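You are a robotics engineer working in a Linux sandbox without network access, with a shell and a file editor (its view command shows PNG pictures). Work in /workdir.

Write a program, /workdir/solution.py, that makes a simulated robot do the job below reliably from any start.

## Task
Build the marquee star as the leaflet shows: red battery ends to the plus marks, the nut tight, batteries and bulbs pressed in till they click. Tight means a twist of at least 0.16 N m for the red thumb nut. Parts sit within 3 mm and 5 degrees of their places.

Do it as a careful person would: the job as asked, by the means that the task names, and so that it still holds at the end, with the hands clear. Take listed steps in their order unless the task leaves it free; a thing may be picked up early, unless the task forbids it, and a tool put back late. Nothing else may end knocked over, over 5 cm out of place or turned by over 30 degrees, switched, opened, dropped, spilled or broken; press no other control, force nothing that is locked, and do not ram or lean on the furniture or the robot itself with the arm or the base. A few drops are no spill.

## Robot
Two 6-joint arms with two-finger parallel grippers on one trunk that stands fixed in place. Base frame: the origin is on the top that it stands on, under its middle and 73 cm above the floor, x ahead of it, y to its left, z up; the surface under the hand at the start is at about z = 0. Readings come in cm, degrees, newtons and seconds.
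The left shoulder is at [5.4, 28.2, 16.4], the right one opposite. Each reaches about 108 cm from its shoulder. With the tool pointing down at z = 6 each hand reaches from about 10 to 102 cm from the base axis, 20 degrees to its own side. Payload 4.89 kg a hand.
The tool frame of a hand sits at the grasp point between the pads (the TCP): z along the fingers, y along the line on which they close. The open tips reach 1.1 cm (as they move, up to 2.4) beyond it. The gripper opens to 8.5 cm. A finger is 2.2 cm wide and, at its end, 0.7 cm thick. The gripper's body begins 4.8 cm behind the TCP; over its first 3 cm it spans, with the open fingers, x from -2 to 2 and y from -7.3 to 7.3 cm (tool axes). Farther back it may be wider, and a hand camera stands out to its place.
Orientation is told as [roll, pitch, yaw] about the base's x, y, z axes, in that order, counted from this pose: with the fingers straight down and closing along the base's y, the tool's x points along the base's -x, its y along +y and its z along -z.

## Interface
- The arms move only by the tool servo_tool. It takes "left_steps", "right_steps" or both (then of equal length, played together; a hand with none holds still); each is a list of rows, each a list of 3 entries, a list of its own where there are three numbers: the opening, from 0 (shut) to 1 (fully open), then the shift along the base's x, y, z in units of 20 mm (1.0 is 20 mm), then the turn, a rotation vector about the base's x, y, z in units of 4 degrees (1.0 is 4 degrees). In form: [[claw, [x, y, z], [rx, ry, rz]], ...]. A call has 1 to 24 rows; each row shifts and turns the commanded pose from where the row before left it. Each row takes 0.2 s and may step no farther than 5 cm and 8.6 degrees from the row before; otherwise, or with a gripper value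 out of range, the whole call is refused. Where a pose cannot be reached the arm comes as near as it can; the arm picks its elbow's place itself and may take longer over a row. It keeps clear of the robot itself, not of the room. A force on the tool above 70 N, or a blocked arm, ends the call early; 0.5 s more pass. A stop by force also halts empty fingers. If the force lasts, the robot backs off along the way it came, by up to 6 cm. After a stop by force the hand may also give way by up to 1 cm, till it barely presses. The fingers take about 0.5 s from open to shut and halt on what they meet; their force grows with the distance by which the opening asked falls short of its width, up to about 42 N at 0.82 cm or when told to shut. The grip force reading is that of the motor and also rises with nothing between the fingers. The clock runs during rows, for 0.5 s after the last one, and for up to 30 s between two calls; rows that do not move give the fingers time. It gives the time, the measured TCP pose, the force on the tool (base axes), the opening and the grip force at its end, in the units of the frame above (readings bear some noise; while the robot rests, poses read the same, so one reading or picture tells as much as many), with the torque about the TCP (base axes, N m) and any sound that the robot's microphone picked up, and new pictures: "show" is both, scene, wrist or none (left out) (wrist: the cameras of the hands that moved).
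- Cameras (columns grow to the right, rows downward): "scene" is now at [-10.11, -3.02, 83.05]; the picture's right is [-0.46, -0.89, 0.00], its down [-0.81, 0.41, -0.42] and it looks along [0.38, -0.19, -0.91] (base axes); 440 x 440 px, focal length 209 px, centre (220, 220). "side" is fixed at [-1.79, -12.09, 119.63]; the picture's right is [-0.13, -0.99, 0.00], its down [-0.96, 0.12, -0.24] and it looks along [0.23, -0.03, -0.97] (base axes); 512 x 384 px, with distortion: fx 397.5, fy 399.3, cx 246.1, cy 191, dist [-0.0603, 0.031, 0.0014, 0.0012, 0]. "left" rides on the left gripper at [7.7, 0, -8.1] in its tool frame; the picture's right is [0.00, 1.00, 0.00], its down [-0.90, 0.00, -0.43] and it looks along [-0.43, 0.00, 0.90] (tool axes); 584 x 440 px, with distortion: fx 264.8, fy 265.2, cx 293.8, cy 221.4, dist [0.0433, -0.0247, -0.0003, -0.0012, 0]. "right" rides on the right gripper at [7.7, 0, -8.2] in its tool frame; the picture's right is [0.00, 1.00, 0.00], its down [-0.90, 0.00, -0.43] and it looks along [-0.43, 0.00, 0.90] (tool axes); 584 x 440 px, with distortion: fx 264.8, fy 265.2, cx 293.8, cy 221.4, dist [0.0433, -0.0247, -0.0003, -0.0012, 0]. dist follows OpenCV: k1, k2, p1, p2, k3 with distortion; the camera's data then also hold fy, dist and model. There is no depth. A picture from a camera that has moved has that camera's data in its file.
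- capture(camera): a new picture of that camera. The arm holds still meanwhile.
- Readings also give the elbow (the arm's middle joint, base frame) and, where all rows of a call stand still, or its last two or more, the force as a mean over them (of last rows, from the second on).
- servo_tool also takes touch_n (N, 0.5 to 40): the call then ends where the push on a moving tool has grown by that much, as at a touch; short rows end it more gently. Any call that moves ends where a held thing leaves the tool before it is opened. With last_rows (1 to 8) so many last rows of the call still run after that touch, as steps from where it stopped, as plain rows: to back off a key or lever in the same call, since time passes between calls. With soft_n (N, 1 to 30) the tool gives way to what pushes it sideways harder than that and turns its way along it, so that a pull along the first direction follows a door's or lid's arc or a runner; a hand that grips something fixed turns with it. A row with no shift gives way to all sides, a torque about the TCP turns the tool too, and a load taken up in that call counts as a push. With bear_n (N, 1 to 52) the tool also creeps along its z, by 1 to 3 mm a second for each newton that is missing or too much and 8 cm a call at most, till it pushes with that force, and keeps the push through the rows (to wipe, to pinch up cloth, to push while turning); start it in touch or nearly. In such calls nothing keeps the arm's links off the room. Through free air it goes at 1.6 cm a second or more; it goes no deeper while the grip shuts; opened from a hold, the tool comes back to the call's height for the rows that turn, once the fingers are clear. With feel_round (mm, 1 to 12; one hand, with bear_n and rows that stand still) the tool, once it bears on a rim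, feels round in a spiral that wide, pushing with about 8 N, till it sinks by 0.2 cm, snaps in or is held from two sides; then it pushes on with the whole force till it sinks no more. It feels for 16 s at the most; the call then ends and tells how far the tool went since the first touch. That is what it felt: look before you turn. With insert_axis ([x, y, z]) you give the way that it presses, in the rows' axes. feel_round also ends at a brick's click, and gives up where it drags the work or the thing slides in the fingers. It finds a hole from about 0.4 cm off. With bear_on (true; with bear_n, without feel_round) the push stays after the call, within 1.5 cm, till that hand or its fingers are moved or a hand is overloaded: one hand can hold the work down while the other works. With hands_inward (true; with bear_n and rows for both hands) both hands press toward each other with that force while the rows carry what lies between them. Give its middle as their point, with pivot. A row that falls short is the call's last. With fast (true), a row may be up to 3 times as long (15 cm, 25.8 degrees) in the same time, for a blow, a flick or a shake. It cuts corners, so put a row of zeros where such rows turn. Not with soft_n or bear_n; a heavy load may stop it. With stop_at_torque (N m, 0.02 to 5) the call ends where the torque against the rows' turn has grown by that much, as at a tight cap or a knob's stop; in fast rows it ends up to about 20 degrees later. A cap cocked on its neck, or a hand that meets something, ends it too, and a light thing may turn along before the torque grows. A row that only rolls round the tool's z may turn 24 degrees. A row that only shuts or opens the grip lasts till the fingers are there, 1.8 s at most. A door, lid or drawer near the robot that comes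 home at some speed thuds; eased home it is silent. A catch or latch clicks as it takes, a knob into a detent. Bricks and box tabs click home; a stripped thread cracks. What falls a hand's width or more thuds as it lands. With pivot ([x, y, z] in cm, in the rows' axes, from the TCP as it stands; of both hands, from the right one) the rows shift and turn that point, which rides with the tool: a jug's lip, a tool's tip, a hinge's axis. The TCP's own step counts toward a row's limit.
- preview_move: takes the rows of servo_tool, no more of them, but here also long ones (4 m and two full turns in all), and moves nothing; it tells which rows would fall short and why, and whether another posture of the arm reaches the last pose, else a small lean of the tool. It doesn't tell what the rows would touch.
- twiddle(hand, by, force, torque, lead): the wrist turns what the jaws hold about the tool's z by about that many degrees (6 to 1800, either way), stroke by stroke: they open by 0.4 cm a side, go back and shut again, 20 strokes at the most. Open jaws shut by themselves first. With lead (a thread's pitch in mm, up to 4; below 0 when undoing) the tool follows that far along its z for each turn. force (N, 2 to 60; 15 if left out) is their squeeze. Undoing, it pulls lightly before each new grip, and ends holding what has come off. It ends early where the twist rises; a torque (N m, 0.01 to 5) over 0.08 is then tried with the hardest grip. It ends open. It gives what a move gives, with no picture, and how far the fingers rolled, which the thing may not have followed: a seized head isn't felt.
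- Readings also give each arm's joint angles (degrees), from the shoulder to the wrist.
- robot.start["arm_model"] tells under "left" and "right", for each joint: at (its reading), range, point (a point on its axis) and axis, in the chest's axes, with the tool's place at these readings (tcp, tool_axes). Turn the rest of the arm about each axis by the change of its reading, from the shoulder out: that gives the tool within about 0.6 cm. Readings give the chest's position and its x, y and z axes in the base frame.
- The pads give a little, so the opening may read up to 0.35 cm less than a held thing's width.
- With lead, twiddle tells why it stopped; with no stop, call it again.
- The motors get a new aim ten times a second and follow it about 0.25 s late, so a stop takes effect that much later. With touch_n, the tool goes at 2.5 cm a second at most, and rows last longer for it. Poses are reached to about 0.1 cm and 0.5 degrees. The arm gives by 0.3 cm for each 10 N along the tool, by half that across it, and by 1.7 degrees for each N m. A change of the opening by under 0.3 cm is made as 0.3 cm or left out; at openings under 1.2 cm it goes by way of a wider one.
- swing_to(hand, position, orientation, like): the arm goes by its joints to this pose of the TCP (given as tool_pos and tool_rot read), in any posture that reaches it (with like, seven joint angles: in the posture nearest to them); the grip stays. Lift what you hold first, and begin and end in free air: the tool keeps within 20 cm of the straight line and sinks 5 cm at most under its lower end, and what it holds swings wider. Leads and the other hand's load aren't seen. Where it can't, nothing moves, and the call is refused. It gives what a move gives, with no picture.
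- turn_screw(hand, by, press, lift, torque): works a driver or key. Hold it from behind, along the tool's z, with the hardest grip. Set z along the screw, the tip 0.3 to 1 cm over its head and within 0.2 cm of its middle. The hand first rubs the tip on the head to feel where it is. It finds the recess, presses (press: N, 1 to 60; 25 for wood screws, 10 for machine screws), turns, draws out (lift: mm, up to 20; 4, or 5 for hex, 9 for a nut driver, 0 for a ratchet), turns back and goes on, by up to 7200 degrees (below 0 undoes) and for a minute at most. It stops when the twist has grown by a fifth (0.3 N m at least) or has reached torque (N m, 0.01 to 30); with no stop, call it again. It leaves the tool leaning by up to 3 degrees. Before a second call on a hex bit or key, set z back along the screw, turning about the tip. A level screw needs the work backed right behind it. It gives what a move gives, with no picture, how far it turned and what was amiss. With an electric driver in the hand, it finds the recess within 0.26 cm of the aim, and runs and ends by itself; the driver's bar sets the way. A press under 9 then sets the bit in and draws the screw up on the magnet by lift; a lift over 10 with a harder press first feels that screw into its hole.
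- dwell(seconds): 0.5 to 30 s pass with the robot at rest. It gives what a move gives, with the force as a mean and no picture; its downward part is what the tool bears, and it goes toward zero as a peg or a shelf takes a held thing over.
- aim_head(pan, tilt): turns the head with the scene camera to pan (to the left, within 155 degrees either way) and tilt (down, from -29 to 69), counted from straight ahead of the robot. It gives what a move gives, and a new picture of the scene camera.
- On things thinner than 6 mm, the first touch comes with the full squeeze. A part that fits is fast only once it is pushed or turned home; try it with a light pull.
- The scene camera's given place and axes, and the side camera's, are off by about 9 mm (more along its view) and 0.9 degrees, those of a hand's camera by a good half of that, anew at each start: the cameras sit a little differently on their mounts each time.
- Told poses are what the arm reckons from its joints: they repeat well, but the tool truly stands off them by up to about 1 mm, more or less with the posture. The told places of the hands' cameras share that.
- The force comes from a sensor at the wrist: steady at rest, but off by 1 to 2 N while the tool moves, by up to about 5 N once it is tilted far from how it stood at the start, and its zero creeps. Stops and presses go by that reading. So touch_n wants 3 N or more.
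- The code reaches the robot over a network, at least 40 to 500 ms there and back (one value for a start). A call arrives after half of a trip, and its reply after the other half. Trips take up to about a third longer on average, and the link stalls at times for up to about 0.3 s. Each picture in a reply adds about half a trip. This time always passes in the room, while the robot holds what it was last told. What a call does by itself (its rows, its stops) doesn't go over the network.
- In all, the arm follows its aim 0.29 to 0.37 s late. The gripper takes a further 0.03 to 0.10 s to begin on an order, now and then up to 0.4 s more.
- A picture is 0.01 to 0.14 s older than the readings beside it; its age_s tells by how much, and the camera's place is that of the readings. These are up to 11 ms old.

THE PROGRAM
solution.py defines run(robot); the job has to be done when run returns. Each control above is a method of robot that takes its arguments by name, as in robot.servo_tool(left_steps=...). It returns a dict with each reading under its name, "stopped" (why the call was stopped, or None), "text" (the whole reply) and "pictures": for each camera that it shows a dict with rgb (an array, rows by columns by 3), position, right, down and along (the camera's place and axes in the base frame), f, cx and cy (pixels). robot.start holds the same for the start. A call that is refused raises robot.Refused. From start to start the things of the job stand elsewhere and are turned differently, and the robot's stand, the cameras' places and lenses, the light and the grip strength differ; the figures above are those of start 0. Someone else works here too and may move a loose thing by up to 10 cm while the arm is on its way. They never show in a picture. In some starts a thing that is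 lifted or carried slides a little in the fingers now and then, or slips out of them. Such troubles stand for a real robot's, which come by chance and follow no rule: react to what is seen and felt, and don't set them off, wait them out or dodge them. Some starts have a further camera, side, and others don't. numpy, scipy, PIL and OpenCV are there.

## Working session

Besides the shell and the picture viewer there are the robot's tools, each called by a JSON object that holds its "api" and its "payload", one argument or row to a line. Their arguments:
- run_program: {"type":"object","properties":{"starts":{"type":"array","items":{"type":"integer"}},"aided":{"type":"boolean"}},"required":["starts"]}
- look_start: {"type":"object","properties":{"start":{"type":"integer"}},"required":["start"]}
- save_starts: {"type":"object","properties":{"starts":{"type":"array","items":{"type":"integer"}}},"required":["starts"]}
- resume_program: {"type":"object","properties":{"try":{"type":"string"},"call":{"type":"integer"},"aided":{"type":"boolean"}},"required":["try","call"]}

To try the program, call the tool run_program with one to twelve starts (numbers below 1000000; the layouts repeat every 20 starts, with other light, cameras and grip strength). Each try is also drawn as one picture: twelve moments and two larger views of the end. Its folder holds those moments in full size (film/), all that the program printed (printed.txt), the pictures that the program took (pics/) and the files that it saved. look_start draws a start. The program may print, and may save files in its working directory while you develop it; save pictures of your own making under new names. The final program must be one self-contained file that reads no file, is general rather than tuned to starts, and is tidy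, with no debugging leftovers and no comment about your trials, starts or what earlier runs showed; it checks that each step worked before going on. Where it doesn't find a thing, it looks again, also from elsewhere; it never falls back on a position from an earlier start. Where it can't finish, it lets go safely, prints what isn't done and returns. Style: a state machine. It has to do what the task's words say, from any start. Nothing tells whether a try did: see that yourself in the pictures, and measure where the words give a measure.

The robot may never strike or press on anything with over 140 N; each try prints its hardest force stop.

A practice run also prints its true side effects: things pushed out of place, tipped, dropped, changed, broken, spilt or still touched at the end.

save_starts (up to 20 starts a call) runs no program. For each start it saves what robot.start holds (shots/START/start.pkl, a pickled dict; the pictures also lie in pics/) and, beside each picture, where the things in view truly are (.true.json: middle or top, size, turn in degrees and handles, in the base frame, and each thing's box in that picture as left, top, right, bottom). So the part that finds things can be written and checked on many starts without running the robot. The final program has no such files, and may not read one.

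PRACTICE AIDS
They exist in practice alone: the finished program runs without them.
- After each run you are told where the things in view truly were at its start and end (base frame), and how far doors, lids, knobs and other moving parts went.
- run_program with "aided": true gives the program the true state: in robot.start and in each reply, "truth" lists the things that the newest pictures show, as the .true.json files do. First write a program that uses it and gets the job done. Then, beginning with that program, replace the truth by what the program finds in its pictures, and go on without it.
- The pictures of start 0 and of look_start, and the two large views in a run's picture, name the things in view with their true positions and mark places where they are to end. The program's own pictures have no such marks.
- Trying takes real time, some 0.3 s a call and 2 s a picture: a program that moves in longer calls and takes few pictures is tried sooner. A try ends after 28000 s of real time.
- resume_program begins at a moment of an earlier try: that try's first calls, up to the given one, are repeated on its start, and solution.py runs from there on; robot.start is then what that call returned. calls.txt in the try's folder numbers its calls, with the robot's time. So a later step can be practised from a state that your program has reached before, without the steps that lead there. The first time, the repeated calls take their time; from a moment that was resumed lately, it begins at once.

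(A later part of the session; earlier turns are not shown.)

View /workdir/view/end67.png

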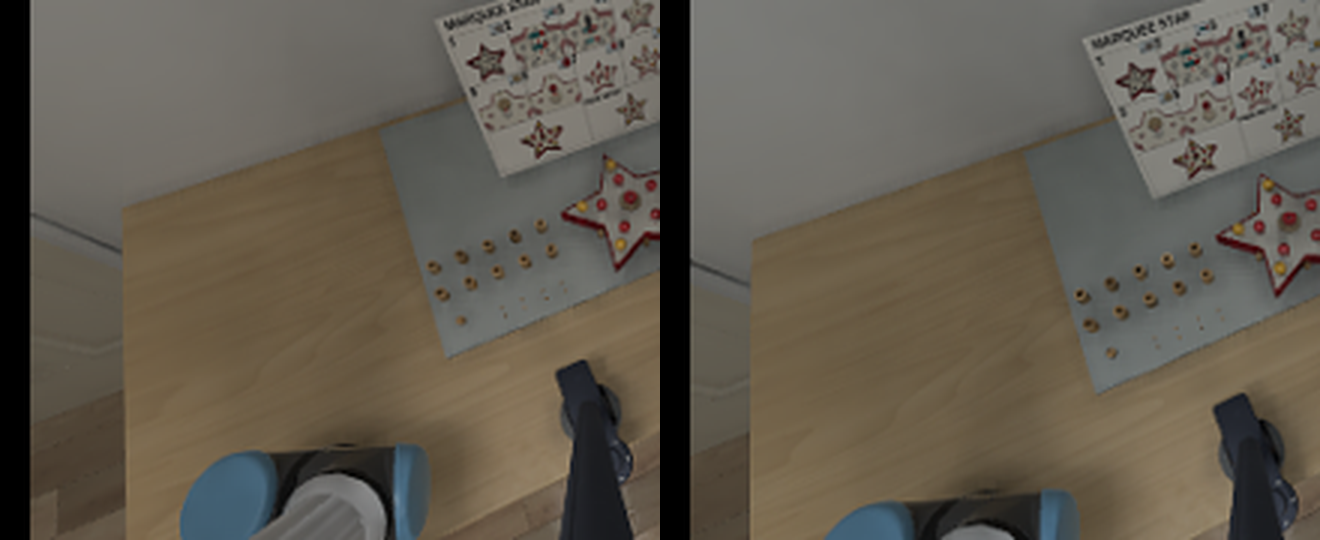

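{"api": "run_program", "payload": {
  "starts": [602,608,609,611,613,615,617,618]
}}

```text
start 602: the program ran to its end; ended at 1376 s after 556 calls; force stops 0; side effects: none; picture: runs/068_start602/film.png
truly, at the start (base frame, cm): battery keeper middle [25.2, 5.5, 1.9], turned -90.0 degrees; star face middle [25.4, -65.4, 1.8], turned 40.0 degrees; glitter rosette middle [52.1, -3.3, 1.4], turned 136.0 degrees; teal battery middle [43.1, -1.0, 1.6], turned -77.0 degrees; teal battery middle [34.1, 9.5, 1.6], turned 171.0 degrees; red thumb nut middle [43.2, 18.2, 0.7], turned 179.0 degrees; red bulb middle [35.8, 3.6, 1.8], turned 169.0 degrees; red bulb middle [21.6, 15.2, 0.9], turned 15.0 degrees; red bulb middle [17.1, -0.4, 0.9], turned 150.0 degrees; red bulb middle [49.2, -9.8, 1.8], turned 94.0 degrees; red bulb middle [53.8, 6.2, 1.8], turned 65.0 degrees; gold bulb middle [30.3, -6.2, 1.8], turned 140.0 degrees; gold bulb middle [34.5, 16.0, 0.9], turned 109.0 degrees; gold bulb middle [42.7, -11.9, 1.8], turned 45.0 degrees; gold bulb middle [19.2, -18.9, 1.3], turned 127.0 degrees; gold bulb middle [43.0, 13.9, 0.9], turned 129.0 degrees
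truly, at the end (base frame, cm): battery keeper middle [33.4, -32.0, 3.0], turned -90.0 degrees; star face middle [32.4, -31.3, 4.2], turned 54.0 degrees; glitter rosette middle [33.4, -32.0, 5.5], turned 100.0 degrees; teal battery middle [31.3, -32.0, 2.1], turned -91.0 degrees; teal battery middle [35.5, -32.0, 2.1], turned -89.0 degrees; red thumb nut middle [33.4, -32.0, 6.6], turned 107.0 degrees; red bulb middle [39.0, -32.0, 4.0], turned 62.0 degrees; red bulb middle [35.1, -37.3, 4.0], turned 75.0 degrees; red bulb middle [28.8, -28.7, 4.0], turned 34.0 degrees; red bulb middle [28.9, -35.3, 4.0], turned 60.0 degrees; red bulb middle [35.1, -26.7, 4.0], turned 106.0 degrees; gold bulb middle [36.3, -23.0, 4.0], turned 121.0 degrees; gold bulb middle [25.8, -26.5, 4.0], turned 92.0 degrees; gold bulb middle [25.8, -37.5, 4.0], turned 107.0 degrees; gold bulb middle [42.8, -32.0, 4.0], turned 74.0 degrees; gold bulb middle [36.3, -40.9, 4.0], turned -165.0 degrees
second battery: the left arm was stopped as it rose: the held thing left the tool
second battery: the battery is not in its place
red bulb 2: the fingers met something above the red bulb
The star is built.

start 608: the program ran to its end; ended at 1390 s after 577 calls; force stops 0; side effects: none; picture: runs/068_start608/film.png
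truly, at the start (base frame, cm): battery keeper middle [20.2, 5.5, 1.9], turned -90.0 degrees; star face middle [24.9, -64.4, 1.8], turned 95.0 degrees; glitter rosette middle [45.9, 8.2, 1.4], turned 87.0 degrees; teal battery middle [28.4, 3.2, 1.6], turned 154.0 degrees; teal battery middle [14.9, 2.9, 1.6], turned -92.0 degrees; red thumb nut middle [38.2, 1.5, 1.6], turned 20.0 degrees; red bulb middle [37.6, -7.0, 1.8], turned 37.0 degrees; red bulb middle [22.5, 14.2, 0.9], turned 85.0 degrees; red bulb middle [47.5, -6.8, 1.8], turned 63.0 degrees; red bulb middle [14.1, -1.4, 1.3], turned 120.0 degrees; red bulb middle [41.2, -10.1, 1.8], turned -62.0 degrees; gold bulb middle [36.7, 10.8, 1.3], turned 136.0 degrees; gold bulb middle [44.4, -2.7, 1.8], turned 26.0 degrees; gold bulb middle [44.1, 2.8, 1.8], turned -28.0 degrees; gold bulb middle [29.7, 13.9, 0.9], turned 58.0 degrees; gold bulb middle [13.1, -15.3, 0.9], turned -159.0 degrees
truly, at the end (base frame, cm): battery keeper middle [28.2, -32.1, 3.0], turned -89.0 degrees; star face middle [27.3, -32.9, 4.2], turned 126.0 degrees; glitter rosette middle [28.3, -32.1, 5.5], turned 85.0 degrees; teal battery middle [30.4, -32.1, 2.1], turned -89.0 degrees; teal battery middle [26.2, -32.1, 2.1], turned -89.0 degrees; red thumb nut middle [28.3, -32.1, 6.6], turned -18.0 degrees; red bulb middle [23.8, -35.4, 4.0], turned 55.0 degrees; red bulb middle [30.1, -37.4, 4.0], turned 89.0 degrees; red bulb middle [33.9, -32.1, 4.0], turned 60.0 degrees; red bulb middle [30.0, -26.8, 4.0], turned 105.0 degrees; red bulb middle [23.7, -28.9, 4.0], turned 88.0 degrees; gold bulb middle [31.1, -23.1, 4.0], turned 30.0 degrees; gold bulb middle [37.7, -32.0, 4.0], turned 14.0 degrees; gold bulb middle [20.7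, -37.7, 4.0], turned 75.0 degrees; gold bulb middle [31.3, -41.0, 4.0], turned 104.0 degrees; gold bulb middle [20.6, -26.7, 4.0], turned 59.0 degrees
The star is built.

start 609: the program ran to its end; ended at 1358 s after 516 calls; force stops 0; side effects: none; picture: runs/068_start609/film.png
truly, at the start (base frame, cm): battery keeper middle [25.2, 15.5, 1.9], turned -90.0 degrees; star face middle [30.6, -55.6, 1.8], turned 103.0 degrees; glitter rosette middle [26.0, 10.5, 1.4], turned -105.0 degrees; teal battery middle [18.8, -12.9, 0.7], turned 93.0 degrees; teal battery middle [18.5, 23.6, 0.7], turned 51.0 degrees; red thumb nut middle [39.7, 1.5, 1.6], turned 1.0 degrees; red bulb middle [45.3, 0.7, 1.8], turned 94.0 degrees; red bulb middle [40.5, 23.6, 0.9], turned 47.0 degrees; red bulb middle [38.7, 27.6, 0.9], turned 115.0 degrees; red bulb middle [31.7, 23.0, 0.9], turned 34.0 degrees; red bulb middle [44.6, 14.7, 1.8], turned 111.0 degrees; gold bulb middle [42.8, 21.7, 0.9], turned 112.0 degrees; gold bulb middle [48.3, 22.8, 0.9], turned 100.0 degrees; gold bulb middle [26.2, 2.5, 1.8], turned -117.0 degrees; gold bulb middle [34.8, 25.6, 0.9], turned 159.0 degrees; gold bulb middle [47.3, 8.8, 1.8], turned -119.0 degrees
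truly, at the end (base frame, cm): battery keeper middle [33.2, -22.1, 3.0], turned -89.0 degrees; star face middle [32.2, -22.8, 4.2], turned 127.0 degrees; glitter rosette middle [33.2, -22.1, 5.5], turned -95.0 degrees; teal battery middle [35.4, -22.1, 2.1], turned -90.0 degrees; teal battery middle [31.2, -22.1, 2.1], turned -91.0 degrees; red thumb nut middle [33.3, -22.1, 6.6], turned -84.0 degrees; red bulb middle [34.9, -16.8, 4.0], turned 74.0 degrees; red bulb middle [35.0, -27.4, 4.0], turned 76.0 degrees; red bulb middle [38.9, -22.0, 4.0], turned 60.0 degrees; red bulb middle [28.7, -18.9, 4.0], turned -119.0 degrees; red bulb middle [28.8, -25.4, 4.0], turned 32.0 degrees; gold bulb middle [25.6, -16.7, 4.0], turned -31.0 degrees; gold bulb middle [42.7, -22.0, 4.0], turned -15.0 degrees; gold bulb middle [25.7, -27.7, 4.0], turned 104.0 degrees; gold bulb middle [36.1, -13.1, 4.0], turned 104.0 degrees; gold bulb middle [36.3, -31.0, 4.0], turned 107.0 degrees
The star is built.

start 611: the program ran to its end; ended at 1350 s after 505 calls; force stops 0; side effects: none; picture: runs/068_start611/film.png
truly, at the start (base frame, cm): battery keeper middle [25.2, 15.5, 1.9], turned -90.0 degrees; star face middle [29.1, -56.3, 1.8], turned 114.0 degrees; glitter rosette middle [41.5, 28.5, 0.5], turned 168.0 degrees; teal battery middle [19.9, 2.7, 1.6], turned 64.0 degrees; teal battery middle [27.0, 0.1, 1.6], turned 72.0 degrees; red thumb nut middle [30.6, 20.9, 0.9], turned 102.0 degrees; red bulb middle [37.6, 22.1, 0.9], turned 47.0 degrees; red bulb middle [47.7, 16.5, 1.8], turned -154.0 degrees; red bulb middle [42.8, 13.4, 1.8], turned -47.0 degrees; red bulb middle [48.7, -0.2, 1.8], turned -112.0 degrees; red bulb middle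 [33.1, 10.1, 1.8], turned 3.0 degrees; gold bulb middle [29.0, 26.4, 0.9], turned 84.0 degrees; gold bulb middle [22.4, 20.7, 1.3], turned 127.0 degrees; gold bulb middle [44.1, 7.1, 1.8], turned -79.0 degrees; gold bulb middle [43.9, 1.7, 1.8], turned -122.0 degrees; gold bulb middle [32.6, 15.7, 1.8], turned 152.0 degrees
truly, at the end (base frame, cm): battery keeper middle [33.1, -22.0, 3.0], turned -90.0 degrees; star face middle [32.0, -22.7, 4.2], turned 125.0 degrees; glitter rosette middle [33.1, -22.0, 5.5], turned 100.0 degrees; teal battery middle [35.2, -22.0, 2.1], turned -91.0 degrees; teal battery middle [31.0, -21.9, 2.1], turned -91.0 degrees; red thumb nut middle [33.1, -22.0, 6.6], turned 57.0 degrees; red bulb middle [35.0, -16.7, 4.0], turned 106.0 degrees; red bulb middle [28.7, -18.6, 4.0], turned 61.0 degrees; red bulb middle [34.8, -27.3, 4.0], turned 105.0 degrees; red bulb middle [28.6, -25.2, 4.0], turned 30.0 degrees; red bulb middle [38.7, -22.0, 4.0], turned 31.0 degrees; gold bulb middle [25.6, -16.3, 4.0], turned 75.0 degrees; gold bulb middle [36.2, -13.1, 4.0], turned 77.0 degrees; gold bulb middle [35.9, -30.9, 4.0], turned 46.0 degrees; gold bulb middle [25.5, -27.4, 4.0], turned 46.0 degrees; gold bulb middle [42.5, -22.1, 4.0], turned 1.0 degrees
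The star is built.

start 613: the program ran to its end; ended at 1387 s after 541 calls; force stops 0; side effects: none; picture: runs/068_start613/film.png
truly, at the start (base frame, cm): battery keeper middle [25.2, 15.5, 1.9], turned -90.0 degrees; star face middle [31.9, -55.0, 1.8], turned -54.0 degrees; glitter rosette middle [34.2, 11.0, 1.4], turned 91.0 degrees; teal battery middle [18.7, -3.2, 1.3], turned -1.0 degrees; teal battery middle [47.8, -4.5, 1.6], turned -170.0 degrees; red thumb nut middle [48.1, 1.0, 1.6], turned -163.0 degrees; red bulb middle [22.8, 9.7, 1.8], turned 147.0 degrees; red bulb middle [45.6, 21.3, 0.9], turned 99.0 degrees; red bulb middle [33.9, -1.0, 1.8], turned 169.0 degrees; red bulb middle [52.7, 15.3, 1.8], turned 93.0 degrees; red bulb middle [26.7, -2.5, 1.8], turned 110.0 degrees; gold bulb middle [18.7, 5.3, 0.9], turned 170.0 degrees; gold bulb middle [40.7, 12.4, 1.8], turned -137.0 degrees; gold bulb middle [43.5, 8.1, 1.8], turned -146.0 degrees; gold bulb middle [29.5, 20.8, 1.3], turned 133.0 degrees; gold bulb middle [23.4, 20.5, 1.3], turned 92.0 degrees
truly, at the end (base frame, cm): battery keeper middle [33.3, -21.9, 3.0], turned -90.0 degrees; star face middle [34.6, -21.8, 4.2], turned -90.0 degrees; glitter rosette middle [33.3, -21.9, 5.5], turned 50.0 degrees; teal battery middle [35.4, -21.9, 2.1], turned -91.0 degrees; teal battery middle [31.2, -21.9, 2.1], turned -91.0 degrees; red thumb nut middle [33.3, -21.9, 6.6], turned 134.0 degrees; red bulb middle [38.9, -21.9, 4.0], turned 47.0 degrees; red bulb middle [35.1, -16.6, 4.0], turned -46.0 degrees; red bulb middle [28.8, -18.6, 4.0], turned 62.0 degrees; red bulb middle [35.1, -27.2, 4.0], turned 105.0 degrees; red bulb middle [28.8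, -25.2, 4.0], turned 48.0 degrees; gold bulb middle [36.2, -30.8, 4.0], turned -168.0 degrees; gold bulb middle [25.7, -27.4, 4.0], turned 14.0 degrees; gold bulb middle [25.8, -16.3, 4.0], turned 104.0 degrees; gold bulb middle [36.3, -13.0, 4.0], turned 77.0 degrees; gold bulb middle [42.7, -21.9, 4.0], turned 46.0 degrees
The star is built.

start 615: the program ran to its end; ended at 1462 s after 578 calls; force stops 0; side effects: none; picture: runs/068_start615/film.png
truly, at the start (base frame, cm): battery keeper middle [25.2, 15.5, 1.9], turned -90.0 degrees; star face middle [27.8, -50.8, 1.8], turned -89.0 degrees; glitter rosette middle [45.5, -2.6, 1.4], turned -178.0 degrees; teal battery middle [26.8, 8.0, 1.6], turned -103.0 degrees; teal battery middle [41.5, 25.3, 0.7], turned 67.0 degrees; red thumb nut middle [52.4, 12.4, 1.6], turned 157.0 degrees; red bulb middle [42.4, 14.7, 1.8], turned -19.0 degrees; red bulb middle [28.5, 20.7, 1.3], turned 103.0 degrees; red bulb middle [53.1, 3.3, 1.8], turned 143.0 degrees; red bulb middle [33.7, 6.5, 1.8], turned -57.0 degrees; red bulb middle [46.7, 7.2, 1.8], turned -40.0 degrees; gold bulb middle [19.2, 2.5, 1.3], turned -128.0 degrees; gold bulb middle [53.6, 22.0, 0.9], turned 54.0 degrees; gold bulb middle [19.4, 19.3, 1.7], turned -146.0 degrees; gold bulb middle [19.6, 23.4, 0.9], turned 140.0 degrees; gold bulb middle [34.8, 18.8, 1.8], turned 49.0 degrees
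truly, at the end (base frame, cm): battery keeper middle [33.2, -22.2, 3.0], turned -90.0 degrees; star face middle [34.4, -22.2, 4.2], turned -91.0 degrees; glitter rosette middle [33.2, -22.2, 5.5], turned 154.0 degrees; teal battery middle [31.1, -22.2, 2.1], turned -91.0 degrees; teal battery middle [35.3, -22.2, 2.1], turned -90.0 degrees; red thumb nut middle [33.2, -22.2, 6.6], turned 92.0 degrees; red bulb middle [38.8, -22.2, 4.0], turned 89.0 degrees; red bulb middle [34.9, -16.9, 4.0], turned 75.0 degrees; red bulb middle [34.9, -27.5, 4.0], turned 74.0 degrees; red bulb middle [28.7, -18.9, 4.0], turned 89.0 degrees; red bulb middle [28.6, -25.5, 4.0], turned 60.0 degrees; gold bulb middle [25.6, -16.6, 4.0], turned 91.0 degrees; gold bulb middle [25.5, -27.7, 4.0], turned -165.0 degrees; gold bulb middle [36.1, -13.3, 4.0], turned 46.0 degrees; gold bulb middle [36.0, -31.1, 4.0], turned 75.0 degrees; gold bulb middle [42.6, -22.2, 4.0], turned 104.0 degrees
second battery: the fingers did not close on the battery as expected
The star is built.

start 617: the program ran to its end; ended at 1428 s after 601 calls; force stops 0; side effects: none; picture: runs/068_start617/film.png
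truly, at the start (base frame, cm): battery keeper middle [25.2, 15.5, 1.9], turned -90.0 degrees; star face middle [34.1, -59.8, 1.8], turned -61.0 degrees; glitter rosette middle [47.6, 3.0, 1.4], turned -140.0 degrees; teal battery middle [25.6, 9.7, 1.6], turned -9.0 degrees; teal battery middle [22.2, 19.8, 1.6], turned 0.0 degrees; red thumb nut middle [48.0, 28.8, 0.7], turned 132.0 degrees; red bulb middle [44.7, -3.8, 1.8], turned 91.0 degrees; red bulb middle [28.8, 21.7, 0.9], turned 49.0 degrees; red bulb middle [15.5, -1.5, 0.9], turned -111.0 degrees; red bulb middle [51.2, 15.1, 1.8], turned 44.0 degrees; red bulb middle [18.4, 6.7, 0.9], turned 169.0 degrees; gold bulb middle [45.2, 9.8, 1.8], turned 18.0 degrees; gold bulb middle [37.4, 25.6, 0.9], turned 62.0 degrees; gold bulb middle [43.5, 26.1, 0.9], turned 72.0 degrees; gold bulb middle [31.9, 4.5, 1.8], turned 157.0 degrees; gold bulb middle [26.5, 26.3, 0.9], turned 141.0 degrees
truly, at the end (base frame, cm): battery keeper middle [33.4, -22.0, 3.0], turned -90.0 degrees; star face middle [34.6, -21.9, 4.2], turned -90.0 degrees; glitter rosette middle [33.4, -21.9, 5.5], turned 143.0 degrees; teal battery middle [35.5, -21.9, 2.1], turned -90.0 degrees; teal battery middle [31.3, -22.0, 2.1], turned -89.0 degrees; red thumb nut middle [33.4, -22.0, 6.6], turned 53.0 degrees; red bulb middle [28.8, -18.7, 4.0], turned 61.0 degrees; red bulb middle [35.1, -16.6, 4.0], turned 106.0 degrees; red bulb middle [28.8, -25.3, 4.0], turned -145.0 degrees; red bulb middle [35.1, -27.3, 4.0], turned 89.0 degrees; red bulb middle [39.0, -21.9, 4.0], turned 150.0 degrees; gold bulb middle [25.8, -27.5, 4.0], turned 74.0 degrees; gold bulb middle [36.3, -30.9, 4.0], turned 104.0 degrees; gold bulb middle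 [25.8, -16.4, 4.0], turned 105.0 degrees; gold bulb middle [36.3, -13.0, 4.0], turned 73.0 degrees; gold bulb middle [42.8, -21.9, 4.0], turned 46.0 degrees
first battery: the fingers did not close on the battery as expected
The star is built.

start 618: the program ran to its end; ended at 1390 s after 548 calls; force stops 0; side effects: none; picture: runs/068_start618/film.png
truly, at the start (base frame, cm): battery keeper middle [25.2, 10.5, 1.9], turned -90.0 degrees; star face middle [27.2, -58.1, 1.8], turned 15.0 degrees; glitter rosette middle [44.1, -9.4, 1.4], turned -99.0 degrees; teal battery middle [19.9, 14.7, 1.6], turned -98.0 degrees; teal battery middle [42.5, 4.3, 1.6], turned 20.0 degrees; red thumb nut middle [18.9, -4.3, 1.0], turned -71.0 degrees; red bulb middle [36.2, 4.7, 1.8], turned -80.0 degrees; red bulb middle [29.9, 20.5, 0.9], turned 51.0 degrees; red bulb middle [51.1, -1.8, 1.8], turned 170.0 degrees; red bulb middle [33.7, -0.6, 1.8], turned -41.0 degrees; red bulb middle [27.5, -8.0, 1.8], turned -124.0 degrees; gold bulb middle [52.4, 3.7, 1.8], turned 48.0 degrees; gold bulb middle [31.0, 16.1, 1.2], turned 59.0 degrees; gold bulb middle [29.3, -3.1, 1.8], turned -136.0 degrees; gold bulb middle [39.0, 19.6, 0.9], turned 9.0 degrees; gold bulb middle [48.0, -0.1, 1.8], turned -19.0 degrees
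truly, at the end (base frame, cm): battery keeper middle [33.1, -26.8, 3.0], turned -90.0 degrees; star face middle [33.5, -25.6, 4.2], turned -18.0 degrees; glitter rosette middle [33.1, -26.8, 5.5], turned -119.0 degrees; teal battery middle [35.3, -26.8, 2.1], turned -90.0 degrees; teal battery middle [31.1, -26.9, 2.1], turned -90.0 degrees; red thumb nut middle [33.2, -26.9, 6.6], turned -178.0 degrees; red bulb middle [34.9, -21.5, 4.0], turned 76.0 degrees; red bulb middle [34.9, -32.2, 4.0], turned 106.0 degrees; red bulb middle [28.6, -23.6, 4.0], turned 74.0 degrees; red bulb middle [38.8, -26.8, 4.0], turned 91.0 degrees; red bulb middle [28.7, -30.2, 4.0], turned 31.0 degrees; gold bulb middle [36.1, -35.8, 4.0], turned 103.0 degrees; gold bulb middle [36.0, -17.9, 4.0], turned -152.0 degrees; gold bulb middle [42.6, -26.8, 4.0], turned 32.0 degrees; gold bulb middle [25.5, -21.4, 4.0], turned 106.0 degrees; gold bulb middle [25.6, -32.4, 4.0], turned 4.0 degrees
The star is built.
```

```bash
cd /workdir && cmp solution.py final_v5.py && cmp solution.py runs/068_start618/solution.py && echo "solution.py is the tested file" && grep -c "The star is built" runs/06[78]_*/printed.txt | grep -c ":1" && grep -v "The star is built" runs/06[78]_*/printed.txt
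```

```text
solution.py is the tested file
20
runs/067_start510/printed.txt:first battery: the battery is not in its place
runs/067_start510/printed.txt:second battery: the left arm was stopped as it rose: the held thing left the tool
runs/067_start514/printed.txt:first battery: the fingers did not close on the battery as expected
runs/068_start602/printed.txt:second battery: the left arm was stopped as it rose: the held thing left the tool
runs/068_start602/printed.txt:second battery: the battery is not in its place
runs/068_start602/printed.txt:red bulb 2: the fingers met something above the red bulb
runs/068_start615/printed.txt:second battery: the fingers did not close on the battery as expected
runs/068_start617/printed.txt:first battery: the fingers did not close on the battery as expected
```

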